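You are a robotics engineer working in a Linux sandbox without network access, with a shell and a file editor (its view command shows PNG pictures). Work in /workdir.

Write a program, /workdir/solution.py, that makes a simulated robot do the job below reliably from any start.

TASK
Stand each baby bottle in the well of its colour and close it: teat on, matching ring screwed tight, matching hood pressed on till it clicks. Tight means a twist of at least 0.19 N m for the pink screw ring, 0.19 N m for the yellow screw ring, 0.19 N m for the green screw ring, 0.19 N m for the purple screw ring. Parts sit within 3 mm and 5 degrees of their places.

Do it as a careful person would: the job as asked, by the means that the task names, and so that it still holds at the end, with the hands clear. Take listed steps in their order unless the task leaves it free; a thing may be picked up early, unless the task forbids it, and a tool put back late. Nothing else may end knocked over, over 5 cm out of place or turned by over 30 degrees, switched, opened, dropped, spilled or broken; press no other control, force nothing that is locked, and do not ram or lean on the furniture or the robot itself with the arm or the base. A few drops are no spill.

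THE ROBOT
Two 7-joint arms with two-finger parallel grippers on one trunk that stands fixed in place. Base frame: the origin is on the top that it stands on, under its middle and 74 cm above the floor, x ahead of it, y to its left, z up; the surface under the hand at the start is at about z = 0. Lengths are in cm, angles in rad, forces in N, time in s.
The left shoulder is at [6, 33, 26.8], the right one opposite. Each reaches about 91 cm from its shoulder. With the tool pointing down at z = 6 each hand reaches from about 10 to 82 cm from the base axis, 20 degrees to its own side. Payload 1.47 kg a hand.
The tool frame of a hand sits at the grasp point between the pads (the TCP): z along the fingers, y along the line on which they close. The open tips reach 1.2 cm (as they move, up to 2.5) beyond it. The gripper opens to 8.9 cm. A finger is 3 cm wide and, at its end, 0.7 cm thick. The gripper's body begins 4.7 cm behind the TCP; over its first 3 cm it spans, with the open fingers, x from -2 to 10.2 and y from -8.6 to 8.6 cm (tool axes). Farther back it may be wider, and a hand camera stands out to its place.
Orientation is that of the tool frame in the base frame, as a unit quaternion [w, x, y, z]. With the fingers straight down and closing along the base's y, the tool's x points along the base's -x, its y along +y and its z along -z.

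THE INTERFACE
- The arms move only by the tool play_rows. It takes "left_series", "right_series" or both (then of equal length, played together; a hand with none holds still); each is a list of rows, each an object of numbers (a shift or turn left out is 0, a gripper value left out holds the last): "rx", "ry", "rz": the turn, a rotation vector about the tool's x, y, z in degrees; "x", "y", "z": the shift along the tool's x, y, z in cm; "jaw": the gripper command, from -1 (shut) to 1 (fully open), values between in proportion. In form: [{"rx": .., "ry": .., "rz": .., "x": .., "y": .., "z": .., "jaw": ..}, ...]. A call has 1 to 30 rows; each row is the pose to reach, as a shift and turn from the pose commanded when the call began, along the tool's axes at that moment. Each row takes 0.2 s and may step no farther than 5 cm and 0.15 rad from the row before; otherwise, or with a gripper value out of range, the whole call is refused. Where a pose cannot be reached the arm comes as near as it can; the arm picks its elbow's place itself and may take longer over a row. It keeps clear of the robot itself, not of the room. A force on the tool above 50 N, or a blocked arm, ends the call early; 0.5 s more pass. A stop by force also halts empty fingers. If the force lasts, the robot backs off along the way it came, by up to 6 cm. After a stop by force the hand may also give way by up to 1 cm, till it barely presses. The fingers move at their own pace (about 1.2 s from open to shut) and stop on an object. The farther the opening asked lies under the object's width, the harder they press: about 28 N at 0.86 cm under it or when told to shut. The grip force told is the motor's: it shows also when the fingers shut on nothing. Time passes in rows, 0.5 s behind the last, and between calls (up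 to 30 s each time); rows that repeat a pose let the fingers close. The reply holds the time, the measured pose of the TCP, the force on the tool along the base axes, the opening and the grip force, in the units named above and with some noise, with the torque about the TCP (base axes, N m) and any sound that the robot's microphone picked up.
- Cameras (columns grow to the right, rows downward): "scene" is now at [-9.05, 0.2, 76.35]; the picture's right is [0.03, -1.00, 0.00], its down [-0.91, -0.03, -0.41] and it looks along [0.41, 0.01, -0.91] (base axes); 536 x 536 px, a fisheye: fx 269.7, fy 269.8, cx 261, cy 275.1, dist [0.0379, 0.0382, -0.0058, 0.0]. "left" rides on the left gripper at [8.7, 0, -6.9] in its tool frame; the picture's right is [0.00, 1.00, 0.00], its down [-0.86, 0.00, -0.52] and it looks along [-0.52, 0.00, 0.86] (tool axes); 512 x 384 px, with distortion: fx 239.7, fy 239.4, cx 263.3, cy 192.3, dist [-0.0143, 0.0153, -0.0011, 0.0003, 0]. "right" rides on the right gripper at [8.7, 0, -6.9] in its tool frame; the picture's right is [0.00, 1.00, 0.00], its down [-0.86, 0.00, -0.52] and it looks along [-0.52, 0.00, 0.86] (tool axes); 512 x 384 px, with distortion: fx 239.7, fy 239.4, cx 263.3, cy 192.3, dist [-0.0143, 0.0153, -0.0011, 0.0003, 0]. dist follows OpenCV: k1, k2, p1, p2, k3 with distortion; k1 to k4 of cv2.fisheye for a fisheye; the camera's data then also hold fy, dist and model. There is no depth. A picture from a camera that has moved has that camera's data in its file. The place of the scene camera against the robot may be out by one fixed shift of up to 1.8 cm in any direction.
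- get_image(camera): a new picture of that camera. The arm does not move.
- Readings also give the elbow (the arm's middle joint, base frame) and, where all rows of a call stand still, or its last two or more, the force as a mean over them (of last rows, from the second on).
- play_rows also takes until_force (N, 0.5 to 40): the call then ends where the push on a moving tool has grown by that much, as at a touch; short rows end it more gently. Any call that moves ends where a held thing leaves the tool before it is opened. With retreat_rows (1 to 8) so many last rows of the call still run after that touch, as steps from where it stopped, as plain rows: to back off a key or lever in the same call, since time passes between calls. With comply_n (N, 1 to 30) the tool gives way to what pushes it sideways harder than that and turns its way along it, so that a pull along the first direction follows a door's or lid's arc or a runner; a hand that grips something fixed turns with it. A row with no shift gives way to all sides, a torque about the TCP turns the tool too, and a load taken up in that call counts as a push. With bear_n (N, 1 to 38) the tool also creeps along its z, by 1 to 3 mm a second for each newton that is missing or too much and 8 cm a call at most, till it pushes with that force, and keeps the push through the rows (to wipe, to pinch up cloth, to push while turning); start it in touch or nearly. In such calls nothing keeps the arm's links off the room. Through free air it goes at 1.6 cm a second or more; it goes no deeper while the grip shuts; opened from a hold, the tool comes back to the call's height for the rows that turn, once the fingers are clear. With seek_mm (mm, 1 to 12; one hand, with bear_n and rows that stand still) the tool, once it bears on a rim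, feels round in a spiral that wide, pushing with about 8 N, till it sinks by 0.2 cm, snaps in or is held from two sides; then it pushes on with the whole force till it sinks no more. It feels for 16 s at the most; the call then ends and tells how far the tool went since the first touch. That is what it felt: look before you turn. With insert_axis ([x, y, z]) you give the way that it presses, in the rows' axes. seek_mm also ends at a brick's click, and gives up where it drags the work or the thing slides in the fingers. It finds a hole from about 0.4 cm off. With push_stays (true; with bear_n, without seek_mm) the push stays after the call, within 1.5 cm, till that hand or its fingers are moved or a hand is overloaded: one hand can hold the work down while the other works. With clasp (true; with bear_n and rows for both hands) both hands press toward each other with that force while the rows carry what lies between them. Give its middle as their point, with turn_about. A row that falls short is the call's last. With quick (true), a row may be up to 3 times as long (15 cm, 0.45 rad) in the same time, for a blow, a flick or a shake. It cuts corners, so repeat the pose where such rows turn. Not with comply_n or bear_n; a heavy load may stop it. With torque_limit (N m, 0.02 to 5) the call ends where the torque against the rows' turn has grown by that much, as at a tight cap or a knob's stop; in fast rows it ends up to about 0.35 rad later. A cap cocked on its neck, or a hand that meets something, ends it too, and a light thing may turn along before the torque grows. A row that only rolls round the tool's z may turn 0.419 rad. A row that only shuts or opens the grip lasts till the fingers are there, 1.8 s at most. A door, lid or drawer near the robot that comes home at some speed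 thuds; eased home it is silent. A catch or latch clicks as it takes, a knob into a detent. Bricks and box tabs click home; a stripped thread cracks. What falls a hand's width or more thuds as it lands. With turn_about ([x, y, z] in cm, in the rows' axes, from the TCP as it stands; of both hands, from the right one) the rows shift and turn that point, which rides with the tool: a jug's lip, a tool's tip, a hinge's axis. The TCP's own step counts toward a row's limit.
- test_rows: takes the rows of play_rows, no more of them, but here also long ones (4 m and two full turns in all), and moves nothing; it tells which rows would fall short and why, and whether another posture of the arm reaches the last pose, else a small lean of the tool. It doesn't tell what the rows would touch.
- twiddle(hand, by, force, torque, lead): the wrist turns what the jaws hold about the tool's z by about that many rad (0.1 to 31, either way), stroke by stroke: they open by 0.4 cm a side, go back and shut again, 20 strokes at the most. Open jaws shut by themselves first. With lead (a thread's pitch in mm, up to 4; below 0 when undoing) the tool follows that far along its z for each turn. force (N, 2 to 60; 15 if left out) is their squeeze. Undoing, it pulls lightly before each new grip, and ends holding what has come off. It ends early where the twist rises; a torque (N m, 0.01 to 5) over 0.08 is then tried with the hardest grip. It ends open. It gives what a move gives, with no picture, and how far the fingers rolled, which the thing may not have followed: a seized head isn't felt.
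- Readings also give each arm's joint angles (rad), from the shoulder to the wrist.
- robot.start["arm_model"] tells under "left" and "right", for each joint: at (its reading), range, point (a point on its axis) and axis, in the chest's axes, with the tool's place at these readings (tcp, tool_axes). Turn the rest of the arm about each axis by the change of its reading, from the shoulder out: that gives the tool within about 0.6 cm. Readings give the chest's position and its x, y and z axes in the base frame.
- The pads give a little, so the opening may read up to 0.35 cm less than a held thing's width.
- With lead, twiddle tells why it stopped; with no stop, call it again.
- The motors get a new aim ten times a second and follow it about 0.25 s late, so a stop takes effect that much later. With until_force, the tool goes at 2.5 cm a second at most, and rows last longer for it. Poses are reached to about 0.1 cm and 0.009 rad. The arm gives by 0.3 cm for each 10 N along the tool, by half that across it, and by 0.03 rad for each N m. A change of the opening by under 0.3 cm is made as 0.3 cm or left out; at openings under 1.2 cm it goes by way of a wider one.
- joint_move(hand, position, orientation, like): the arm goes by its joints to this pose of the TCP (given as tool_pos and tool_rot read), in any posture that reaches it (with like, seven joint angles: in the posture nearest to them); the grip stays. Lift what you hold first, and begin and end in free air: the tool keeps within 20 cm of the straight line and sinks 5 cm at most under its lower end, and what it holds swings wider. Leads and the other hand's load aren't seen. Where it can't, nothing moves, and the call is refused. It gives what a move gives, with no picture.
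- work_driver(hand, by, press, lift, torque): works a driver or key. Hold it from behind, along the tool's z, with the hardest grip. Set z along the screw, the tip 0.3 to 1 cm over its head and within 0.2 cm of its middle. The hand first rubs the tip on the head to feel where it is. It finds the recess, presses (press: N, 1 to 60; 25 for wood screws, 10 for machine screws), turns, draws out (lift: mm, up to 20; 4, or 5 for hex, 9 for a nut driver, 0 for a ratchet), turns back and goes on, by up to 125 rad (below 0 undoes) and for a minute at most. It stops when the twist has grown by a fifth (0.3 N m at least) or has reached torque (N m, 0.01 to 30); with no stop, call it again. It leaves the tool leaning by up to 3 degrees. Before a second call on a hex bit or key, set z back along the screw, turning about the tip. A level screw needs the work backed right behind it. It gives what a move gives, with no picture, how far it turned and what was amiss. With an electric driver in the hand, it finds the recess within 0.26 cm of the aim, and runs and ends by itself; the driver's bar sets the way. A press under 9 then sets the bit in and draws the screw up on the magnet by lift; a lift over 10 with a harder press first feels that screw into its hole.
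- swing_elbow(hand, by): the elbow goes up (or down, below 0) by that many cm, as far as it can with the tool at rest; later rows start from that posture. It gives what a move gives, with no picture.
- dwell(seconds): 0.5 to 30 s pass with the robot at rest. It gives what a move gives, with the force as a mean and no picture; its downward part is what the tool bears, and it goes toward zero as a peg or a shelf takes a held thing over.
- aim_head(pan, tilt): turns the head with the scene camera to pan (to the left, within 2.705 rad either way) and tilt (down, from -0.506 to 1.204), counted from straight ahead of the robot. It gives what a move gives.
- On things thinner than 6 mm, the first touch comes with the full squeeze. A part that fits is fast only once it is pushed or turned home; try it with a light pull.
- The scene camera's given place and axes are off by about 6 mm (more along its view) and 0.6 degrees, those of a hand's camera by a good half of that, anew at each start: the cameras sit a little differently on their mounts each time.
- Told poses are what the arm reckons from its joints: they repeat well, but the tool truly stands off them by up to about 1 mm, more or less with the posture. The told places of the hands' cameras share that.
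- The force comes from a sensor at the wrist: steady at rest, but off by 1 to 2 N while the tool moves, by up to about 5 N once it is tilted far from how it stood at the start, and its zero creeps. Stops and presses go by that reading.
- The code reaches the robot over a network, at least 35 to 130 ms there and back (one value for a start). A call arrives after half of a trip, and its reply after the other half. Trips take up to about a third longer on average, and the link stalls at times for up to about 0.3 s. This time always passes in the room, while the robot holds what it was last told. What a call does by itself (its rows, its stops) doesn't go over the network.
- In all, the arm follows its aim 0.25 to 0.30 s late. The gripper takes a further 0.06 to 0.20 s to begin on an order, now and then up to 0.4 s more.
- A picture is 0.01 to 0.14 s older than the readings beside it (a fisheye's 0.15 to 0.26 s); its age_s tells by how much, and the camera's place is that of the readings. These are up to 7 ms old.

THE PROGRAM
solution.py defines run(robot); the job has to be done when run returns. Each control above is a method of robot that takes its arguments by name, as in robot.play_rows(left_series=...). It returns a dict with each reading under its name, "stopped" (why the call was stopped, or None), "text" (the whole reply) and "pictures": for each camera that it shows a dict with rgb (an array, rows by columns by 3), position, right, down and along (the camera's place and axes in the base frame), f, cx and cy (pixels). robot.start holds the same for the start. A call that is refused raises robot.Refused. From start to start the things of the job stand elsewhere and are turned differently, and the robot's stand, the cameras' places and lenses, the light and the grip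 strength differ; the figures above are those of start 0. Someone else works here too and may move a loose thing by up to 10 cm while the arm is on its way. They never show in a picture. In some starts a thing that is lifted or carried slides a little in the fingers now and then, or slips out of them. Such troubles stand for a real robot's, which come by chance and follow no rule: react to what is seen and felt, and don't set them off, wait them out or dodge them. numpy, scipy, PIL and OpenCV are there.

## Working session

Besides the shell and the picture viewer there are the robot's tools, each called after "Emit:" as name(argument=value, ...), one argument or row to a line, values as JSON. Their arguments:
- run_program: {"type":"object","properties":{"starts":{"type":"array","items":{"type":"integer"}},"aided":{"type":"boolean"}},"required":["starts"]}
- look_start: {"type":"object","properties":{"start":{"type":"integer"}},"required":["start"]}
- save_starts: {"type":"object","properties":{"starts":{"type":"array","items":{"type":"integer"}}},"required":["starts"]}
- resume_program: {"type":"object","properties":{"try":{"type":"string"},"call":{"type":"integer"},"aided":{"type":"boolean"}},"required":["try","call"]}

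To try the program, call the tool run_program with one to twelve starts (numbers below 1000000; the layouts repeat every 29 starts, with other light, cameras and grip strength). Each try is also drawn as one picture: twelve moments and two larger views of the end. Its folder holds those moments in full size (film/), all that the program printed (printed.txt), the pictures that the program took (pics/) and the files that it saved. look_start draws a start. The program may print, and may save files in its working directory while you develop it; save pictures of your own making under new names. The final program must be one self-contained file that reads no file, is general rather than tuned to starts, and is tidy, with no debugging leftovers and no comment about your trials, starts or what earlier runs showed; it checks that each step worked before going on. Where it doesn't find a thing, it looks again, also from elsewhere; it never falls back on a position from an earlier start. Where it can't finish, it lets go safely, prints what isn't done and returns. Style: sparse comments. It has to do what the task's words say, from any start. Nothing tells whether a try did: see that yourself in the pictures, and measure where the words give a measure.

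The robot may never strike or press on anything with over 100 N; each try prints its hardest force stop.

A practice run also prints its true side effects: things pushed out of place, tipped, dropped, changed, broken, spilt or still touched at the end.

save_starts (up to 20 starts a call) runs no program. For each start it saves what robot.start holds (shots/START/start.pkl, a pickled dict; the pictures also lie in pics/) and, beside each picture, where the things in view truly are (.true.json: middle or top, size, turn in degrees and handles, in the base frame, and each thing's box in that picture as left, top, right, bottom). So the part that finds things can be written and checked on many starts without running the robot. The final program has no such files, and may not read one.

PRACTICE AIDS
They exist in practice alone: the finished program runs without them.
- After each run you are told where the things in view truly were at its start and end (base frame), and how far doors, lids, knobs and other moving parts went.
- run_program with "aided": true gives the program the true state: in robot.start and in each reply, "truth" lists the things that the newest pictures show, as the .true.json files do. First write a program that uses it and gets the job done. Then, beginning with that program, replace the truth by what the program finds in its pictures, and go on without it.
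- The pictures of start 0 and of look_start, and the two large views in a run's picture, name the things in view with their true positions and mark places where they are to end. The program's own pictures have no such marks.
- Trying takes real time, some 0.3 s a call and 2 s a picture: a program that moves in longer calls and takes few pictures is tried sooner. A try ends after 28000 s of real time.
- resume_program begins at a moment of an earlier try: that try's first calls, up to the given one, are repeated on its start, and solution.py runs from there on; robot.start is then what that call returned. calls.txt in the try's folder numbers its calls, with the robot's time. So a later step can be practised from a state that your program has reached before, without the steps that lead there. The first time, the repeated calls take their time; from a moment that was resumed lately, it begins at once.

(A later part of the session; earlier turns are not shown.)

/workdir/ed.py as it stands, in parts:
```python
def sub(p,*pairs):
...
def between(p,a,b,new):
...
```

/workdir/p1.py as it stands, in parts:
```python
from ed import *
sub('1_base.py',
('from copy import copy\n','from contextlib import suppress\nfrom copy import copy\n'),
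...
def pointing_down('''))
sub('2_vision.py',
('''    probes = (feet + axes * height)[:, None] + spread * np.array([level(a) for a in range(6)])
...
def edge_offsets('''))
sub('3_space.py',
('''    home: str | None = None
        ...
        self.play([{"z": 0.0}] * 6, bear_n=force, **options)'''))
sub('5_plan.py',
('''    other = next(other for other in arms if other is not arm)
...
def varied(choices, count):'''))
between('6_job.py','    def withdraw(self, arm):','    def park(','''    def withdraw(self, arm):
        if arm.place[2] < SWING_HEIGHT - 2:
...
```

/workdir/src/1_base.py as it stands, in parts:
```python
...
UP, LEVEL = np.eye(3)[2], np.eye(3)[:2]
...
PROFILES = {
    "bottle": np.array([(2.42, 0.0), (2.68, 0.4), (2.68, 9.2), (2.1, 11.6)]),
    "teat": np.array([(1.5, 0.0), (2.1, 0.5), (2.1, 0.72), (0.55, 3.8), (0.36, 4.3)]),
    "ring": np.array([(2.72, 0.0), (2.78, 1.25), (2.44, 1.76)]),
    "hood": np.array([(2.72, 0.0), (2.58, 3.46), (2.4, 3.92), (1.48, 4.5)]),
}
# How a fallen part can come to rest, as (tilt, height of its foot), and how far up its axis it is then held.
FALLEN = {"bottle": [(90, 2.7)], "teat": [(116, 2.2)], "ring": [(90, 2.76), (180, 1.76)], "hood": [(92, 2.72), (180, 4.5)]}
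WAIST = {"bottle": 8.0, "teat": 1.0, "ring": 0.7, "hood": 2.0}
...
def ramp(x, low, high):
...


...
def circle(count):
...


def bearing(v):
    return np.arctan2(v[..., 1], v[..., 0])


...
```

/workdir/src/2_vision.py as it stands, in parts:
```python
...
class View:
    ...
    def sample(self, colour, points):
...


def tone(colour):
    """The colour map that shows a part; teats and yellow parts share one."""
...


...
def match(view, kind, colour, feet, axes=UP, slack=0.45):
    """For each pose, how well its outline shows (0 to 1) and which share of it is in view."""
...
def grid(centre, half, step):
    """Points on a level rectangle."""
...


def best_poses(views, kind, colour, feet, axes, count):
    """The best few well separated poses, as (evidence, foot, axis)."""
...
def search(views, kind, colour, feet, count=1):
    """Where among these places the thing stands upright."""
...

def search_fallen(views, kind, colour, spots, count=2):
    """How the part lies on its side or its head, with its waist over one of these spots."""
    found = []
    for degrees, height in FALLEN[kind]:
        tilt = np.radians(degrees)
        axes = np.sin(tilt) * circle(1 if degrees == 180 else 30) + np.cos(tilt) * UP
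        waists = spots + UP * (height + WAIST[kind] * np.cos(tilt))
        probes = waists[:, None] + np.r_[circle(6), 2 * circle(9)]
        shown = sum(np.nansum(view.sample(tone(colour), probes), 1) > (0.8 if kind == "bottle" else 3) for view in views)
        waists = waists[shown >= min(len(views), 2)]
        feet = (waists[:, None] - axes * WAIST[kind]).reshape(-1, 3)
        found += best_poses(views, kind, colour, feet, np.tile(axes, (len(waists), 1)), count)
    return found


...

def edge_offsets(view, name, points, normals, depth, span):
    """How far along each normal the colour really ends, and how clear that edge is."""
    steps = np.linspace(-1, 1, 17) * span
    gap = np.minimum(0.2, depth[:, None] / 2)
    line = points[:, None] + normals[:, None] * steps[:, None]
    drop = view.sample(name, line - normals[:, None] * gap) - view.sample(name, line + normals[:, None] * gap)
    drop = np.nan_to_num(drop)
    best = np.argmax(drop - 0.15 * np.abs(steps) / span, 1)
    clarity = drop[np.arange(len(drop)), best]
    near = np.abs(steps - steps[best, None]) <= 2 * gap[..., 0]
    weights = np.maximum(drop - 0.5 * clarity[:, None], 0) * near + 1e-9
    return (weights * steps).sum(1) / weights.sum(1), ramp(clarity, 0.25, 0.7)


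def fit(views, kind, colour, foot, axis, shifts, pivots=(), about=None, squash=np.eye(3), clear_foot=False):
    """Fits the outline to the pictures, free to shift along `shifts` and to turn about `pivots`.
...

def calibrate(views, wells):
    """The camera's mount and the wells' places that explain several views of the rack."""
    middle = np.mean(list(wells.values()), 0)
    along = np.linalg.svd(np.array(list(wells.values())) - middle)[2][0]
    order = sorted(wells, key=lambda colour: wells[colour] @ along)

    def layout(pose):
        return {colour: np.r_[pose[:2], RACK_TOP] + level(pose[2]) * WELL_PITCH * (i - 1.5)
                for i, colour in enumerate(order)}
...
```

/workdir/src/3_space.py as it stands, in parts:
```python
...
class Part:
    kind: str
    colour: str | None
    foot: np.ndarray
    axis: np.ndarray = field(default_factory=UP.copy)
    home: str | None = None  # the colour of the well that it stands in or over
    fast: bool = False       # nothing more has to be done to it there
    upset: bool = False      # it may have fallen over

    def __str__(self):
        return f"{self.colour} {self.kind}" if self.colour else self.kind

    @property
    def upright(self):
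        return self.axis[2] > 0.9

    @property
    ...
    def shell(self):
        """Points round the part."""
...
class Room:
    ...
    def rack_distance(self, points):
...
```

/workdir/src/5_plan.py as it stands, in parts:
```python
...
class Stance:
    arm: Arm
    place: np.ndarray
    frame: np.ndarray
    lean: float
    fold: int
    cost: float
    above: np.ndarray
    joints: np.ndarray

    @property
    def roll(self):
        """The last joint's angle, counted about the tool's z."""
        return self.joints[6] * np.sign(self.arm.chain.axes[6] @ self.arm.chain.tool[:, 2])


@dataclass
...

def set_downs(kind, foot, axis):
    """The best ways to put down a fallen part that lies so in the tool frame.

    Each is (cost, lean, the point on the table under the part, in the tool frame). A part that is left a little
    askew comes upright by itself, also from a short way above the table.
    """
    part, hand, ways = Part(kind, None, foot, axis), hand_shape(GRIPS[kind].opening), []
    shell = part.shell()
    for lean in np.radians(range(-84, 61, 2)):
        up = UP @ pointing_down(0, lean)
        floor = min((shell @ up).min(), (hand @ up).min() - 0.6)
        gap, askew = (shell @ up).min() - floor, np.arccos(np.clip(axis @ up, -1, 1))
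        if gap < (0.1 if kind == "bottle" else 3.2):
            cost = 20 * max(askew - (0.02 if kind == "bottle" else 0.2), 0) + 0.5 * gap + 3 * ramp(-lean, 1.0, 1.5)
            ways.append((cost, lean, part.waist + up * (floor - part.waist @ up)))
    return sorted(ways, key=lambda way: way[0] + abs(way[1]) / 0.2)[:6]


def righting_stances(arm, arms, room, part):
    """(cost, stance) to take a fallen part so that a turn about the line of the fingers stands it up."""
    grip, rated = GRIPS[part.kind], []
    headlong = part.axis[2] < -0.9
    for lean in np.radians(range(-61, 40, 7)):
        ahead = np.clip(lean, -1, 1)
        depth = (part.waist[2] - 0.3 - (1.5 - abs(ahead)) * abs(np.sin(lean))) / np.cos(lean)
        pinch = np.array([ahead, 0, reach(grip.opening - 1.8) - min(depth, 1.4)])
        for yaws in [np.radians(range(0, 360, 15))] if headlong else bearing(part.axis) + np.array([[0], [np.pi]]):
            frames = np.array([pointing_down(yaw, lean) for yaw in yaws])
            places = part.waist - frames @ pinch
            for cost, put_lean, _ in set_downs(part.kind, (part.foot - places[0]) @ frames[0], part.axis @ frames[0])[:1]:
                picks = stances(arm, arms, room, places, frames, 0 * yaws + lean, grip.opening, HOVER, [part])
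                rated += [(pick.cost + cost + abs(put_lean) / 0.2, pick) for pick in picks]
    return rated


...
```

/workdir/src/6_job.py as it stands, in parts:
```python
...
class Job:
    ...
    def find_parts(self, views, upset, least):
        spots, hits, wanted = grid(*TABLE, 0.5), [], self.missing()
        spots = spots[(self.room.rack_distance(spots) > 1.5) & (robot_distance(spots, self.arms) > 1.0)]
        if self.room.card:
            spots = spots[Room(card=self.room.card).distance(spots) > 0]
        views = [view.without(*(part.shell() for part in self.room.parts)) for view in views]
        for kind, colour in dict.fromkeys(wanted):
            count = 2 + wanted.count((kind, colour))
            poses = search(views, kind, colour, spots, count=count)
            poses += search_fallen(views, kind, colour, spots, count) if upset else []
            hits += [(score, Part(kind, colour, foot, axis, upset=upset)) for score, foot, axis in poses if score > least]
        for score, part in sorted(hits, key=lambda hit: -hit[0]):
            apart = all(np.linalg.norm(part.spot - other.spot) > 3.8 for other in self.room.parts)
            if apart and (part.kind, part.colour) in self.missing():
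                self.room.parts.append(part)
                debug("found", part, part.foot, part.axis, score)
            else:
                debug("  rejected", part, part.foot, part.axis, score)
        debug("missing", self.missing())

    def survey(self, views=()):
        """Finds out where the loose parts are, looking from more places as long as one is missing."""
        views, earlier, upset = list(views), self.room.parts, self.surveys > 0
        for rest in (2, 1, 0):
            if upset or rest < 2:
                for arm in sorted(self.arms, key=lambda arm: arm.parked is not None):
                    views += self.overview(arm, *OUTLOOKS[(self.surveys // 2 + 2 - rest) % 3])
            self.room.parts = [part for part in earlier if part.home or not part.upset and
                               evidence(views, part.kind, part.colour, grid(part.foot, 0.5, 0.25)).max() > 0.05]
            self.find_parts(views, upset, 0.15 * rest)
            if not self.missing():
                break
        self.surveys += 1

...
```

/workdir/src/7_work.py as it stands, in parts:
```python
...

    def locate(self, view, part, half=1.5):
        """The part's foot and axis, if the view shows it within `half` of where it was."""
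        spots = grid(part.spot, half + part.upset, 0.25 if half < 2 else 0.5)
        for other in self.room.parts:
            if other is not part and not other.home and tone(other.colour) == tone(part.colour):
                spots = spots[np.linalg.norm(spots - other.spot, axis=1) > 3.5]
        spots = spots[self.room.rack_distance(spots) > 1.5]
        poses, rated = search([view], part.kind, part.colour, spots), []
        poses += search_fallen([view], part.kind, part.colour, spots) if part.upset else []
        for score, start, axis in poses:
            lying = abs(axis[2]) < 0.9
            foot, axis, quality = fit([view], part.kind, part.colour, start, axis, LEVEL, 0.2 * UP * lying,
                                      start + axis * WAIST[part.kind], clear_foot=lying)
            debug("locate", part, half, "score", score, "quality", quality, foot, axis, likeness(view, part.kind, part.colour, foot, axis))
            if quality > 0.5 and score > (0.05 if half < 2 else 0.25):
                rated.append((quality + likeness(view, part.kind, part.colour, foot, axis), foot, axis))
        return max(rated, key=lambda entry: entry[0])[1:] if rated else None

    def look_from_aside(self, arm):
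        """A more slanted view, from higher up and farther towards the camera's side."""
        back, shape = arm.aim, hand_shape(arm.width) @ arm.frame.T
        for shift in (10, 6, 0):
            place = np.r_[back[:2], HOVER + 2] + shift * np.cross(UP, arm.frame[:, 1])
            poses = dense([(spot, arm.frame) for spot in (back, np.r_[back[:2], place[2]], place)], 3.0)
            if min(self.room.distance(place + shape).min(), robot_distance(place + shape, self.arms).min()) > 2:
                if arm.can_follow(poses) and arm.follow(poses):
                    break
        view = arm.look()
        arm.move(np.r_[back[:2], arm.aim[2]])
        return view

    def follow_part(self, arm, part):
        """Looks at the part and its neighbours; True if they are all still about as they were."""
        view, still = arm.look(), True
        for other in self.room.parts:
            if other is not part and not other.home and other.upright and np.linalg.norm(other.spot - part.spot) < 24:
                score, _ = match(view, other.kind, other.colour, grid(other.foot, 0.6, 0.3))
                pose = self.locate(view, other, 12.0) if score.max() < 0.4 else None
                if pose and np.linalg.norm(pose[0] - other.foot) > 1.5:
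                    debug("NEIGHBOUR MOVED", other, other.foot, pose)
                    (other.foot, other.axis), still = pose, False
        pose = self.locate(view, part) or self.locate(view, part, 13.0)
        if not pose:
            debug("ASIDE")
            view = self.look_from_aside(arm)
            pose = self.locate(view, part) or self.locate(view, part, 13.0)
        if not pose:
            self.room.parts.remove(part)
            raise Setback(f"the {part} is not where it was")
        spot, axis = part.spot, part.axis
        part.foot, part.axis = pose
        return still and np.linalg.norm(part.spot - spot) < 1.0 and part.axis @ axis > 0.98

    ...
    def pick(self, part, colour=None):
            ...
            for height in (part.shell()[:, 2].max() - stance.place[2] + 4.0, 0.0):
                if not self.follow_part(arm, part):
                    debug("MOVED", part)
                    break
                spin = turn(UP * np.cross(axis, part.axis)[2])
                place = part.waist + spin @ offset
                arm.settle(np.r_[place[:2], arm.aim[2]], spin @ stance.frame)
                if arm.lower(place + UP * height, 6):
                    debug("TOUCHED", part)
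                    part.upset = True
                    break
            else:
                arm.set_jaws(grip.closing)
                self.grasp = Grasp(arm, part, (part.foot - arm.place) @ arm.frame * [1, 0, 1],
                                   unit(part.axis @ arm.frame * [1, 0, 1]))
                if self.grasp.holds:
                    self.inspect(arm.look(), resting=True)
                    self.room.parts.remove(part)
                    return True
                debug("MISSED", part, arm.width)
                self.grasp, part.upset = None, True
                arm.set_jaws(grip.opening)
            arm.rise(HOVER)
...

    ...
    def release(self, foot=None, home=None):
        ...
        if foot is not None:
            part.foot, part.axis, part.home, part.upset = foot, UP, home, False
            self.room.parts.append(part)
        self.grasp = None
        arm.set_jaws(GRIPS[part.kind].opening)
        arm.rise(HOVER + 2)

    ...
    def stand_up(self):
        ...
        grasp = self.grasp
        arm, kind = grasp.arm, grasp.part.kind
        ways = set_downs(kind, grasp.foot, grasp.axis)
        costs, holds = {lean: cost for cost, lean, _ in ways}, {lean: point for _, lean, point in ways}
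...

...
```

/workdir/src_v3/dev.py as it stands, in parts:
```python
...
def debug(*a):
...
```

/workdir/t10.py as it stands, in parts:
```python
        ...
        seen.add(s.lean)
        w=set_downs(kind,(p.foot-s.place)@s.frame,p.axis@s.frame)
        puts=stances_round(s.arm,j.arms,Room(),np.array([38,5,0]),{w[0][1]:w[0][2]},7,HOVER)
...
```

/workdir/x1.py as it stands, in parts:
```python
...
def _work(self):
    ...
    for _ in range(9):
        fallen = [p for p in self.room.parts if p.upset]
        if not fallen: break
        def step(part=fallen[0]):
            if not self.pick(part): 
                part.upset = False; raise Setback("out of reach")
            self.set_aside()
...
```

```bash
cd /workdir; python3 - <<'EOF'
from ed import *
between('2_vision.py','def search_fallen(','def edge_offsets(','''def search_fallen(views, kind, colour, spots, count):
    """Where the part lies on its side or its head, with its waist over one of these spots."""
    found = []
    for degrees, height in FALLEN[kind]:
        axes = tilted(degrees, 24)
        waists = spots + UP * (height + WAIST[kind] * axes[0, 2])
        probes = waists[:, None] + np.r_[circle(6), 2 * circle(9)]
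        shown = sum(np.nansum(view.sample(tone(colour), probes), 1) > (0.8 if kind == "bottle" else 3) for view in views)
        waists = waists[shown >= 2]
        feet = (waists[:, None] - axes * WAIST[kind]).reshape(-1, 3)
        found += best_poses(views, kind, colour, feet, np.tile(axes, (len(waists), 1)), count)
    return found


''')
sub('2_vision.py',('def calibrate(views, wells):','''def refit(views, kind, colour, foot, axis):
    """Fits a part that rests on the table, whichever way it lies."""
    lying = abs(axis[2]) < 0.9
    return fit(views, kind, colour, foot, axis, LEVEL, 0.3 * UP * lying, foot + axis * WAIST[kind], clear_foot=lying)


def likeness(views, kind, colour, foot, axis):
    """How closely a fitted pose matches, near views counting most; which way up a ring lies shows by its hole."""
    scores, weights = [], []
    for view in views:
        (score,), (share,) = match(view, kind, colour, foot[None], axis, 0.2)
        if kind == "ring" and abs(axis[2]) > 0.9:
            inner, outer = (view.sample(tone(colour), foot + axis * 1.7 + circle(16) * radius) for radius in (1.2, 1.85))
            score += np.nan_to_num(outer - inner).mean()
        scores.append(np.nan_to_num(score))
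        weights.append(ramp(share, 0.5, 0.9) / np.linalg.norm(view.eye - foot) + 1e-9)
    return np.average(scores, weights=weights)


def how_it_lies(views, kind, colour, foot, axis):
    """The foot and axis that suit the views best, of all ways in which the part could rest about there."""
    half, standing, lying = PROFILES[kind][-1, 1] / 2, [], [(np.inf, foot, axis)]
    spots = grid((foot + axis * half) * [1, 1, 0], 1.5, 0.5)
    for degrees, height in [(0, 0.0)] + FALLEN[kind]:
        for way in tilted(degrees, 12):
            feet = spots + UP * height - way * [1, 1, 0] * half
            poses = best_poses(views, kind, colour, feet, np.broadcast_to(way, feet.shape), 1)
            (lying if degrees % 180 else standing).extend(poses)
    starts = standing + sorted(lying, key=lambda pose: -pose[0])[:6]
    poses = [refit(views, kind, colour, *start[1:])[:2] for start in starts]
    debug("ways", [(pose[1], likeness(views, kind, colour, *pose)) for pose in poses])
    return max(poses, key=lambda pose: likeness(views, kind, colour, *pose))


def calibrate(views, wells):'''))
sub('1_base.py',('def bearing(v):','''def tilted(degrees, count):
    """Axes at this tilt, all round."""
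    return np.sin(np.radians(degrees)) * circle(count if degrees % 180 else 1) + np.cos(np.radians(degrees)) * UP


def bearing(v):'''),('(116, 2.2)','(114, 2.2)'),('(92, 2.72)','(90, 2.72)'))
sub('3_space.py',('''    home: str | None = None  # the colour of the well that it stands in or over
    fast: bool = False       # nothing more has to be done to it there
    upset: bool = False      # it may have fallen over
''','''    home: str | None = None  # the colour of the well that it stands in or over
    fast: bool = False       # nothing more has to be done to it there
    views: tuple = ()        # for a part that may have fallen over, the views that tell how it lies
'''))
sub('5_plan.py',('def set_downs(kind, foot, axis):','def set_downs(kind, foot, axis, headlong):'),
('''    askew comes upright by itself, also from a short way above the table.
''','''    askew comes upright by itself, also from a short way above the table. A hood on its head is first laid on its side.
'''),
('''    shell = part.shell()
''','''    shell, aim = part.shell(), np.radians(85) * (headlong and kind == "hood")
'''),
('''np.arccos(np.clip(axis @ up, -1, 1))''','''abs(np.arccos(np.clip(axis @ up, -1, 1)) - aim)'''),
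('''(0.02 if kind == "bottle" else 0.2)''','''(0.04 if kind == "bottle" or aim else 0.2)'''),
('''    headlong = part.axis[2] < -0.9
''',''),('if headlong else bearing','if part.headlong else bearing'),
('''            for cost, put_lean, _ in set_downs(part.kind, (part.foot - places[0]) @ frames[0], part.axis @ frames[0])[:1]:
''','''            ways = set_downs(part.kind, (part.foot - places[0]) @ frames[0], part.axis @ frames[0], part.headlong)
            for cost, put_lean, _ in ways[:1]:
'''))
sub('3_space.py',('''    @property
    def waist(self):''','''    @property
    def headlong(self):
        return self.axis[2] < -0.9

    @property
    def waist(self):'''))
sub('6_job.py',('Part(kind, colour, foot, axis, upset=upset)','Part(kind, colour, foot, axis)'),
('''                self.room.parts.append(part)
                debug("found"''','''                if upset:
                    part.foot, part.axis = how_it_lies(views, part.kind, part.colour, part.foot, part.axis)
                    part.views = tuple(views)
                self.room.parts.append(part)
                debug("found"'''),
('not part.upset and','not part.views and'))
between('7_work.py','    def locate(','    def look_from_aside','''    def locate(self, view, part, half=1.5):
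        """Where the part stands, if the view shows it within `half` of where it was."""
        feet = grid(part.foot, half, 0.25 if half < 2 else 0.5)
        for other in self.room.parts:
            if other is not part and not other.home and tone(other.colour) == tone(part.colour):
                feet = feet[np.linalg.norm(feet - other.spot, axis=1) > 3.5]
        for score, start, _ in search([view], part.kind, part.colour, feet[self.room.rack_distance(feet) > 1.5]):
            foot, _, quality = refit([view], part.kind, part.colour, start, UP)
            debug("locate", part, half, "score", score, "quality", quality, foot)
            if quality > 0.5 and score > (0.05 if half < 2 else 0.25):
                return foot, UP
        return None

    def reconsider(self, view, part):
        """How a part that may have fallen lies, with one more view of it; None if it has gone."""
        score, share = match(view, part.kind, part.colour, grid(part.foot, 0.75, 0.25), part.axis)
        debug("reconsider", part, score.max(), share.min())
        if share.min() < 0.7:
            return part.foot, part.axis
        if score.max() < 0.4:
            return None
        part.views += (view,)
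        pose = how_it_lies(part.views, part.kind, part.colour, part.foot, part.axis)
        foot, axis, quality = refit([view], part.kind, part.colour, *pose)
        debug("  now", pose, foot, axis, quality)
        return (foot, axis) if quality > 0.6 and axis @ pose[1] > 0.97 else pose

''')
sub('7_work.py',
('''not other.home and other.upright and np''','''not other.home and not other.views and np'''),
('''        pose = self.locate(view, part) or self.locate(view, part, 13.0)
        if not pose:
            debug("ASIDE")''','''        pose = self.reconsider(view, part) if part.views else self.locate(view, part) or self.locate(view, part, 13.0)
        if not pose and not part.views:
            debug("ASIDE")'''),
('''        return still and np.linalg.norm(part.spot - spot) < 1.0 and part.axis @ axis > 0.98''','''        return still and np.linalg.norm(part.spot - spot) < 1.0 and part.axis @ axis > 0.97'''),
('''                    debug("TOUCHED", part)
                    part.upset = True
''','''                    debug("TOUCHED", part)
'''),
('''                self.grasp, part.upset = None, True
''','''                self.grasp = None
'''),
('part.foot, part.axis, part.home, part.upset = foot, UP, home, False','part.foot, part.axis, part.home, part.views = foot, UP, home, ()'),
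('set_downs(kind, grasp.foot, grasp.axis)','set_downs(kind, grasp.foot, grasp.axis, grasp.part.headlong)'))
EOF
sed -i 's/if p.upset\]/if not p.upright]/; s/part.upset = False; raise/raise/; s/part=fallen\[0\]/part=fallen[_ % len(fallen)]/' x1.py; ./mk.sh x1.py; sed -i 's/part.axis@s.frame)/p.axis@s.frame,p.headlong)/; s/p.axis@s.frame)$/p.axis@s.frame,p.headlong)/' t10.py; python3 t10.py | tail -3
for s in 12 17; do echo == $s; awk '/START RIGHTING/{f=1} f' runs/032_start$s/notes.txt | grep -E "pick|stand up|MISSED|TOUCHED|MOVED|SETBACK" | sed 's/  */ /g' | cut -c1-100 | grep -B1 -E "MISSED|TOUCHED|stand up"| head -30; done
```

```text
hood 180 0 1141 8.1 left 0 -61 [37.83  5.17  3.78] put 32 0.0 67 (array([37.36,  6.11,  2.99]), np.int64(0), np.float64(2.8)) 1.2
hood 180 0 1141 8.2 left 0 37 [37.99  5.01  3.55] put -56 0.1 47 (array([37.2 ,  5.67,  2.88]), np.int64(0), np.float64(4.9)) 1.3
hood 180 0 1141 8.4 left 0 -54 [37.92  5.08  3.75] put 38 0.3 65 (array([37.37,  6.08,  2.99]), np.int64(0), np.float64(3.3)) 1.3
== 12
[148] pick purple bottle [ 0.1 -0.99 0. ] right lean -33.00 fold 0 cost 3.74
[160] stand up purple bottle lean 56.00 of 57.05 cost 4.89 0.00 [ 47.34 -36.79 8.04]
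[182] pick green hood [ 0. 0. -1.] right lean 37.00 fold 0 cost 3.62
[196] stand up green hood lean -84.00 of -143.02 cost 7.94 20.91 [ 56.16 -48.89 5.75]
--
[282] pick yellow ring [ 0. 0. -1.] left lean -61.00 fold 0 cost 6.07
[296] stand up yellow ring lean 52.00 of 119.22 cost 4.59 20.85 [37.87 40.27 5.81]
--
[355] pick green hood [ 0. 0. -1.] right lean -61.00 fold 0 cost 6.36
[367] stand up green hood lean 52.00 of 119.07 cost 4.54 20.83 [ 45.12 -39.33 5.81]
== 17
[172] pick yellow hood [ 0. 0. -1.] left lean -61.00 fold 0 cost 6.09
[184] stand up yellow hood lean 54.00 of 118.89 cost 4.71 20.21 [45.29 37.2 6.22]
--
[279] pick pink ring [ 0. 0. -1.] right lean 37.00 fold 0 cost 3.24
[293] stand up pink ring lean -78.00 of -143.28 cost 12.51 22.24 [ 40.67 -37.85 4.85]
```

```bash
cd /workdir && ls && cat mk.sh && wc -l src/*.py && cat src/1_base.py src/dev.py
```

```text
ba.py
ba2.py
cam.py
data.py
ds.py
e1.py
e2.py
e3.py
e4.py
e5.py
e6.py
e7.py
ed.py
ev.py
ih.py
layouts.pkl
lg.py
lib0.py
m21.pkl
m21b.pkl
mk.sh
mont.py
new1.txt
new2.txt
nt.sh
obs.pkl
old1.txt
old2.txt
p1.py
pics
pix.pkl
q1.py
q2.py
q3.py
q4.py
q5.py
q6.py
q7.py
q8.py
q9.py
runs
shots
sn.sh
solution.py
solution_dev021.py
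src
src_v2
src_v3
start0
summ.py
t1.py
t10.py
t2.py
t3.py
t4.py
t5.py
t6.py
t7.py
t8.py
t9.py
v
vt.py
x1.py
#!/bin/bash
cd /workdir; cat src/[1-9]_*.py $1 src/dev.py > solution.py; python3 -c "import solution"
  107 src/1_base.py
  342 src/2_vision.py
  157 src/3_space.py
  146 src/4_arm.py
  197 src/5_plan.py
  173 src/6_job.py
  505 src/7_work.py
   42 src/dev.py
 1669 total
"""Stands four baby bottles in their wells and closes each with teat, screw ring and hood.

Lengths are in cm, forces in N and torques in N m. A part's place is the middle of its foot.
"""
from contextlib import suppress
from copy import copy
from dataclasses import dataclass, field
from functools import reduce
from itertools import islice

import cv2
import numpy as np
from scipy.optimize import least_squares
from scipy.spatial.transform import Rotation, Slerp

UP, LEVEL = np.eye(3)[2], np.eye(3)[:2]
COLOURS = ("pink", "yellow", "green", "purple")
HUES = {"pink": (296, 364), "yellow": (38, 72), "green": (82, 205), "purple": (226, 292), "amber": (20, 62),
        "table": (195, 232)}
TABLE_TINT, TABLE_HUE = np.array([0.71, 1.0, 1.44]), 216

# Outlines as (radius, height above the foot).
PROFILES = {
    "bottle": np.array([(2.42, 0.0), (2.68, 0.4), (2.68, 9.2), (2.1, 11.6)]),
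    "teat": np.array([(1.5, 0.0), (2.1, 0.5), (2.1, 0.72), (0.55, 3.8), (0.36, 4.3)]),
    "ring": np.array([(2.72, 0.0), (2.78, 1.25), (2.44, 1.76)]),
    "hood": np.array([(2.72, 0.0), (2.58, 3.46), (2.4, 3.92), (1.48, 4.5)]),
}
# How a fallen part can come to rest, as (tilt, height of its foot), and how far up its axis it is then held.
FALLEN = {"bottle": [(90, 2.7)], "teat": [(114, 2.2)], "ring": [(90, 2.76), (180, 1.76)], "hood": [(90, 2.72), (180, 4.5)]}
WAIST = {"bottle": 8.0, "teat": 1.0, "ring": 0.7, "hood": 2.0}
SOFT = {"teat": 3.5, "hood": 5.4}  # the width that these have where they are gripped, before they give
BAND_RADIUS, BAND = 2.72, (7.28, 8.6)
RIM = (2.8, 3.78)
RACK_TOP, WELL_FLOOR, WELL_PITCH = 3.4, 0.8, 8.8
CARD = (19.3, 42.0, 26.5)

# How far the fingertips reach past the TCP, by opening.
REACH = ([3.0, 4.2, 5.5, 7.0, 8.9], [2.5, 2.39, 2.18, 1.86, 1.24])
FULL_OPEN = 8.9


def unit(v):
    return v / (np.linalg.norm(v, axis=-1, keepdims=True) + 1e-12)


def dot(a, b):
    return np.sum(a * b, axis=-1, keepdims=True)


def ramp(x, low, high):
    return np.clip((x - low) / (high - low), 0, 1)


def wrap(angle):
    return (angle + np.pi) % (2 * np.pi) - np.pi


def turn(vector):
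    return Rotation.from_rotvec(vector).as_matrix()


def turn_of(matrix):
    return Rotation.from_matrix(matrix).as_rotvec()


def level(angle):
    return np.array([np.cos(angle), np.sin(angle), 0.0])


def circle(count):
    return np.array([level(angle) for angle in np.linspace(0, 2 * np.pi, count, endpoint=False)])


def tilted(degrees, count):
    """Axes at this tilt, all round."""
    return np.sin(np.radians(degrees)) * circle(count if degrees % 180 else 1) + np.cos(np.radians(degrees)) * UP


def bearing(v):
    return np.arctan2(v[..., 1], v[..., 0])


def pointing_down(yaw, lean=0.0):
    """Tool axes with the camera towards yaw; a positive lean swings the fingers away from the camera's side."""
    x = level(yaw)
    return np.c_[x, np.cross(-UP, x), -UP] @ turn([0, -lean, 0])


def reach(width):
    return float(np.interp(width, *REACH))


def box(x, y, z, step=1.5):
    """Points on the faces of a box."""
    axes = [np.linspace(a, b, int(np.ceil(abs(b - a) / step)) + 1) for a, b in (x, y, z)]
    points = np.stack(np.meshgrid(*axes), -1).reshape(-1, 3)
    return points[((points == points.min(0)) | (points == points.max(0))).any(1)]


def finger_shapes(width):
    """For each finger, points on its blade and knuckle in the tool frame."""
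    half, tip = width / 2, reach(width)
    finger = np.r_[box((-1.5, 1.5), (half, half + 0.8), (tip, tip - 1.3)),
                   box((-1.6, 1.6), (half, half + 1.4), (tip - 2.5, tip - 4.5), 2.0),
                   box((-1.6, 1.6), (half, half + 4.2), (tip - 5.5, -8.5), 2.2)]
    return finger, finger * [1, -1, 1]


# ---- development harness
import pickle as _pickle, traceback as _tb, time as _time
_T=[_time.time(), _time.process_time()]
_LOG = []
_NOTES = []
np.set_printoptions(precision=2, suppress=True, linewidth=220)
def _fmt(x):
    if isinstance(x, (float, np.floating)): return f"{x:.2f}"
    if isinstance(x, (tuple, list)): return "(" + ", ".join(map(_fmt, x)) + ")"
    return str(x)
def debug(*a):
    _NOTES.append(f"[{len(_LOG)}] " + " ".join(map(_fmt, a)))
    open("live.txt", "a").write(_NOTES[-1] + "\n")
class _Spy:
    def __init__(s, robot):
        s._r = robot; s.Refused = robot.Refused; s.start = {k: v for k, v in robot.start.items() if k != "truth"}
        s._log("start", {}, robot.start); _LOG.clear(); s.first = {k: v for k, v in robot.start.items()}
    def _log(s, name, args, r):
        e = {k: v for k, v in r.items() if k not in ("pictures", "arm_model")}
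        e["pictures"] = {c: {k: v for k, v in p.items() if k != "rgb"} for c, p in (r.get("pictures") or {}).items()}
        e['wall'] = (_T[2] - _T[0], _time.time() - _T[2], _T[3] - _T[1]) if len(_T) > 2 else (0, 0, 0)
        _T[:] = [_time.time(), _time.process_time()]
        _LOG.append((name, args, e))
    def __getattr__(s, name):
        def f(**k):
            _T[2:] = [_time.time(), _time.process_time()]
            try: r = getattr(s._r, name)(**k)
            except s.Refused as e:
                _LOG.append((name, k, {"refused": str(e)})); raise
            s._log(name, k, r)
            return {a: b for a, b in r.items() if a != "truth"}
        return f
_run = run
def run(robot):
    spy = _Spy(robot)
    try: _run(spy)
    except Exception:
        _NOTES.append(_tb.format_exc()); print(_tb.format_exc()[-400:])
    finally:
        _pickle.dump((spy.first, _LOG), open("log.pkl", "wb")); open("notes.txt", "w").write("\n".join(_NOTES) + "\n")
```

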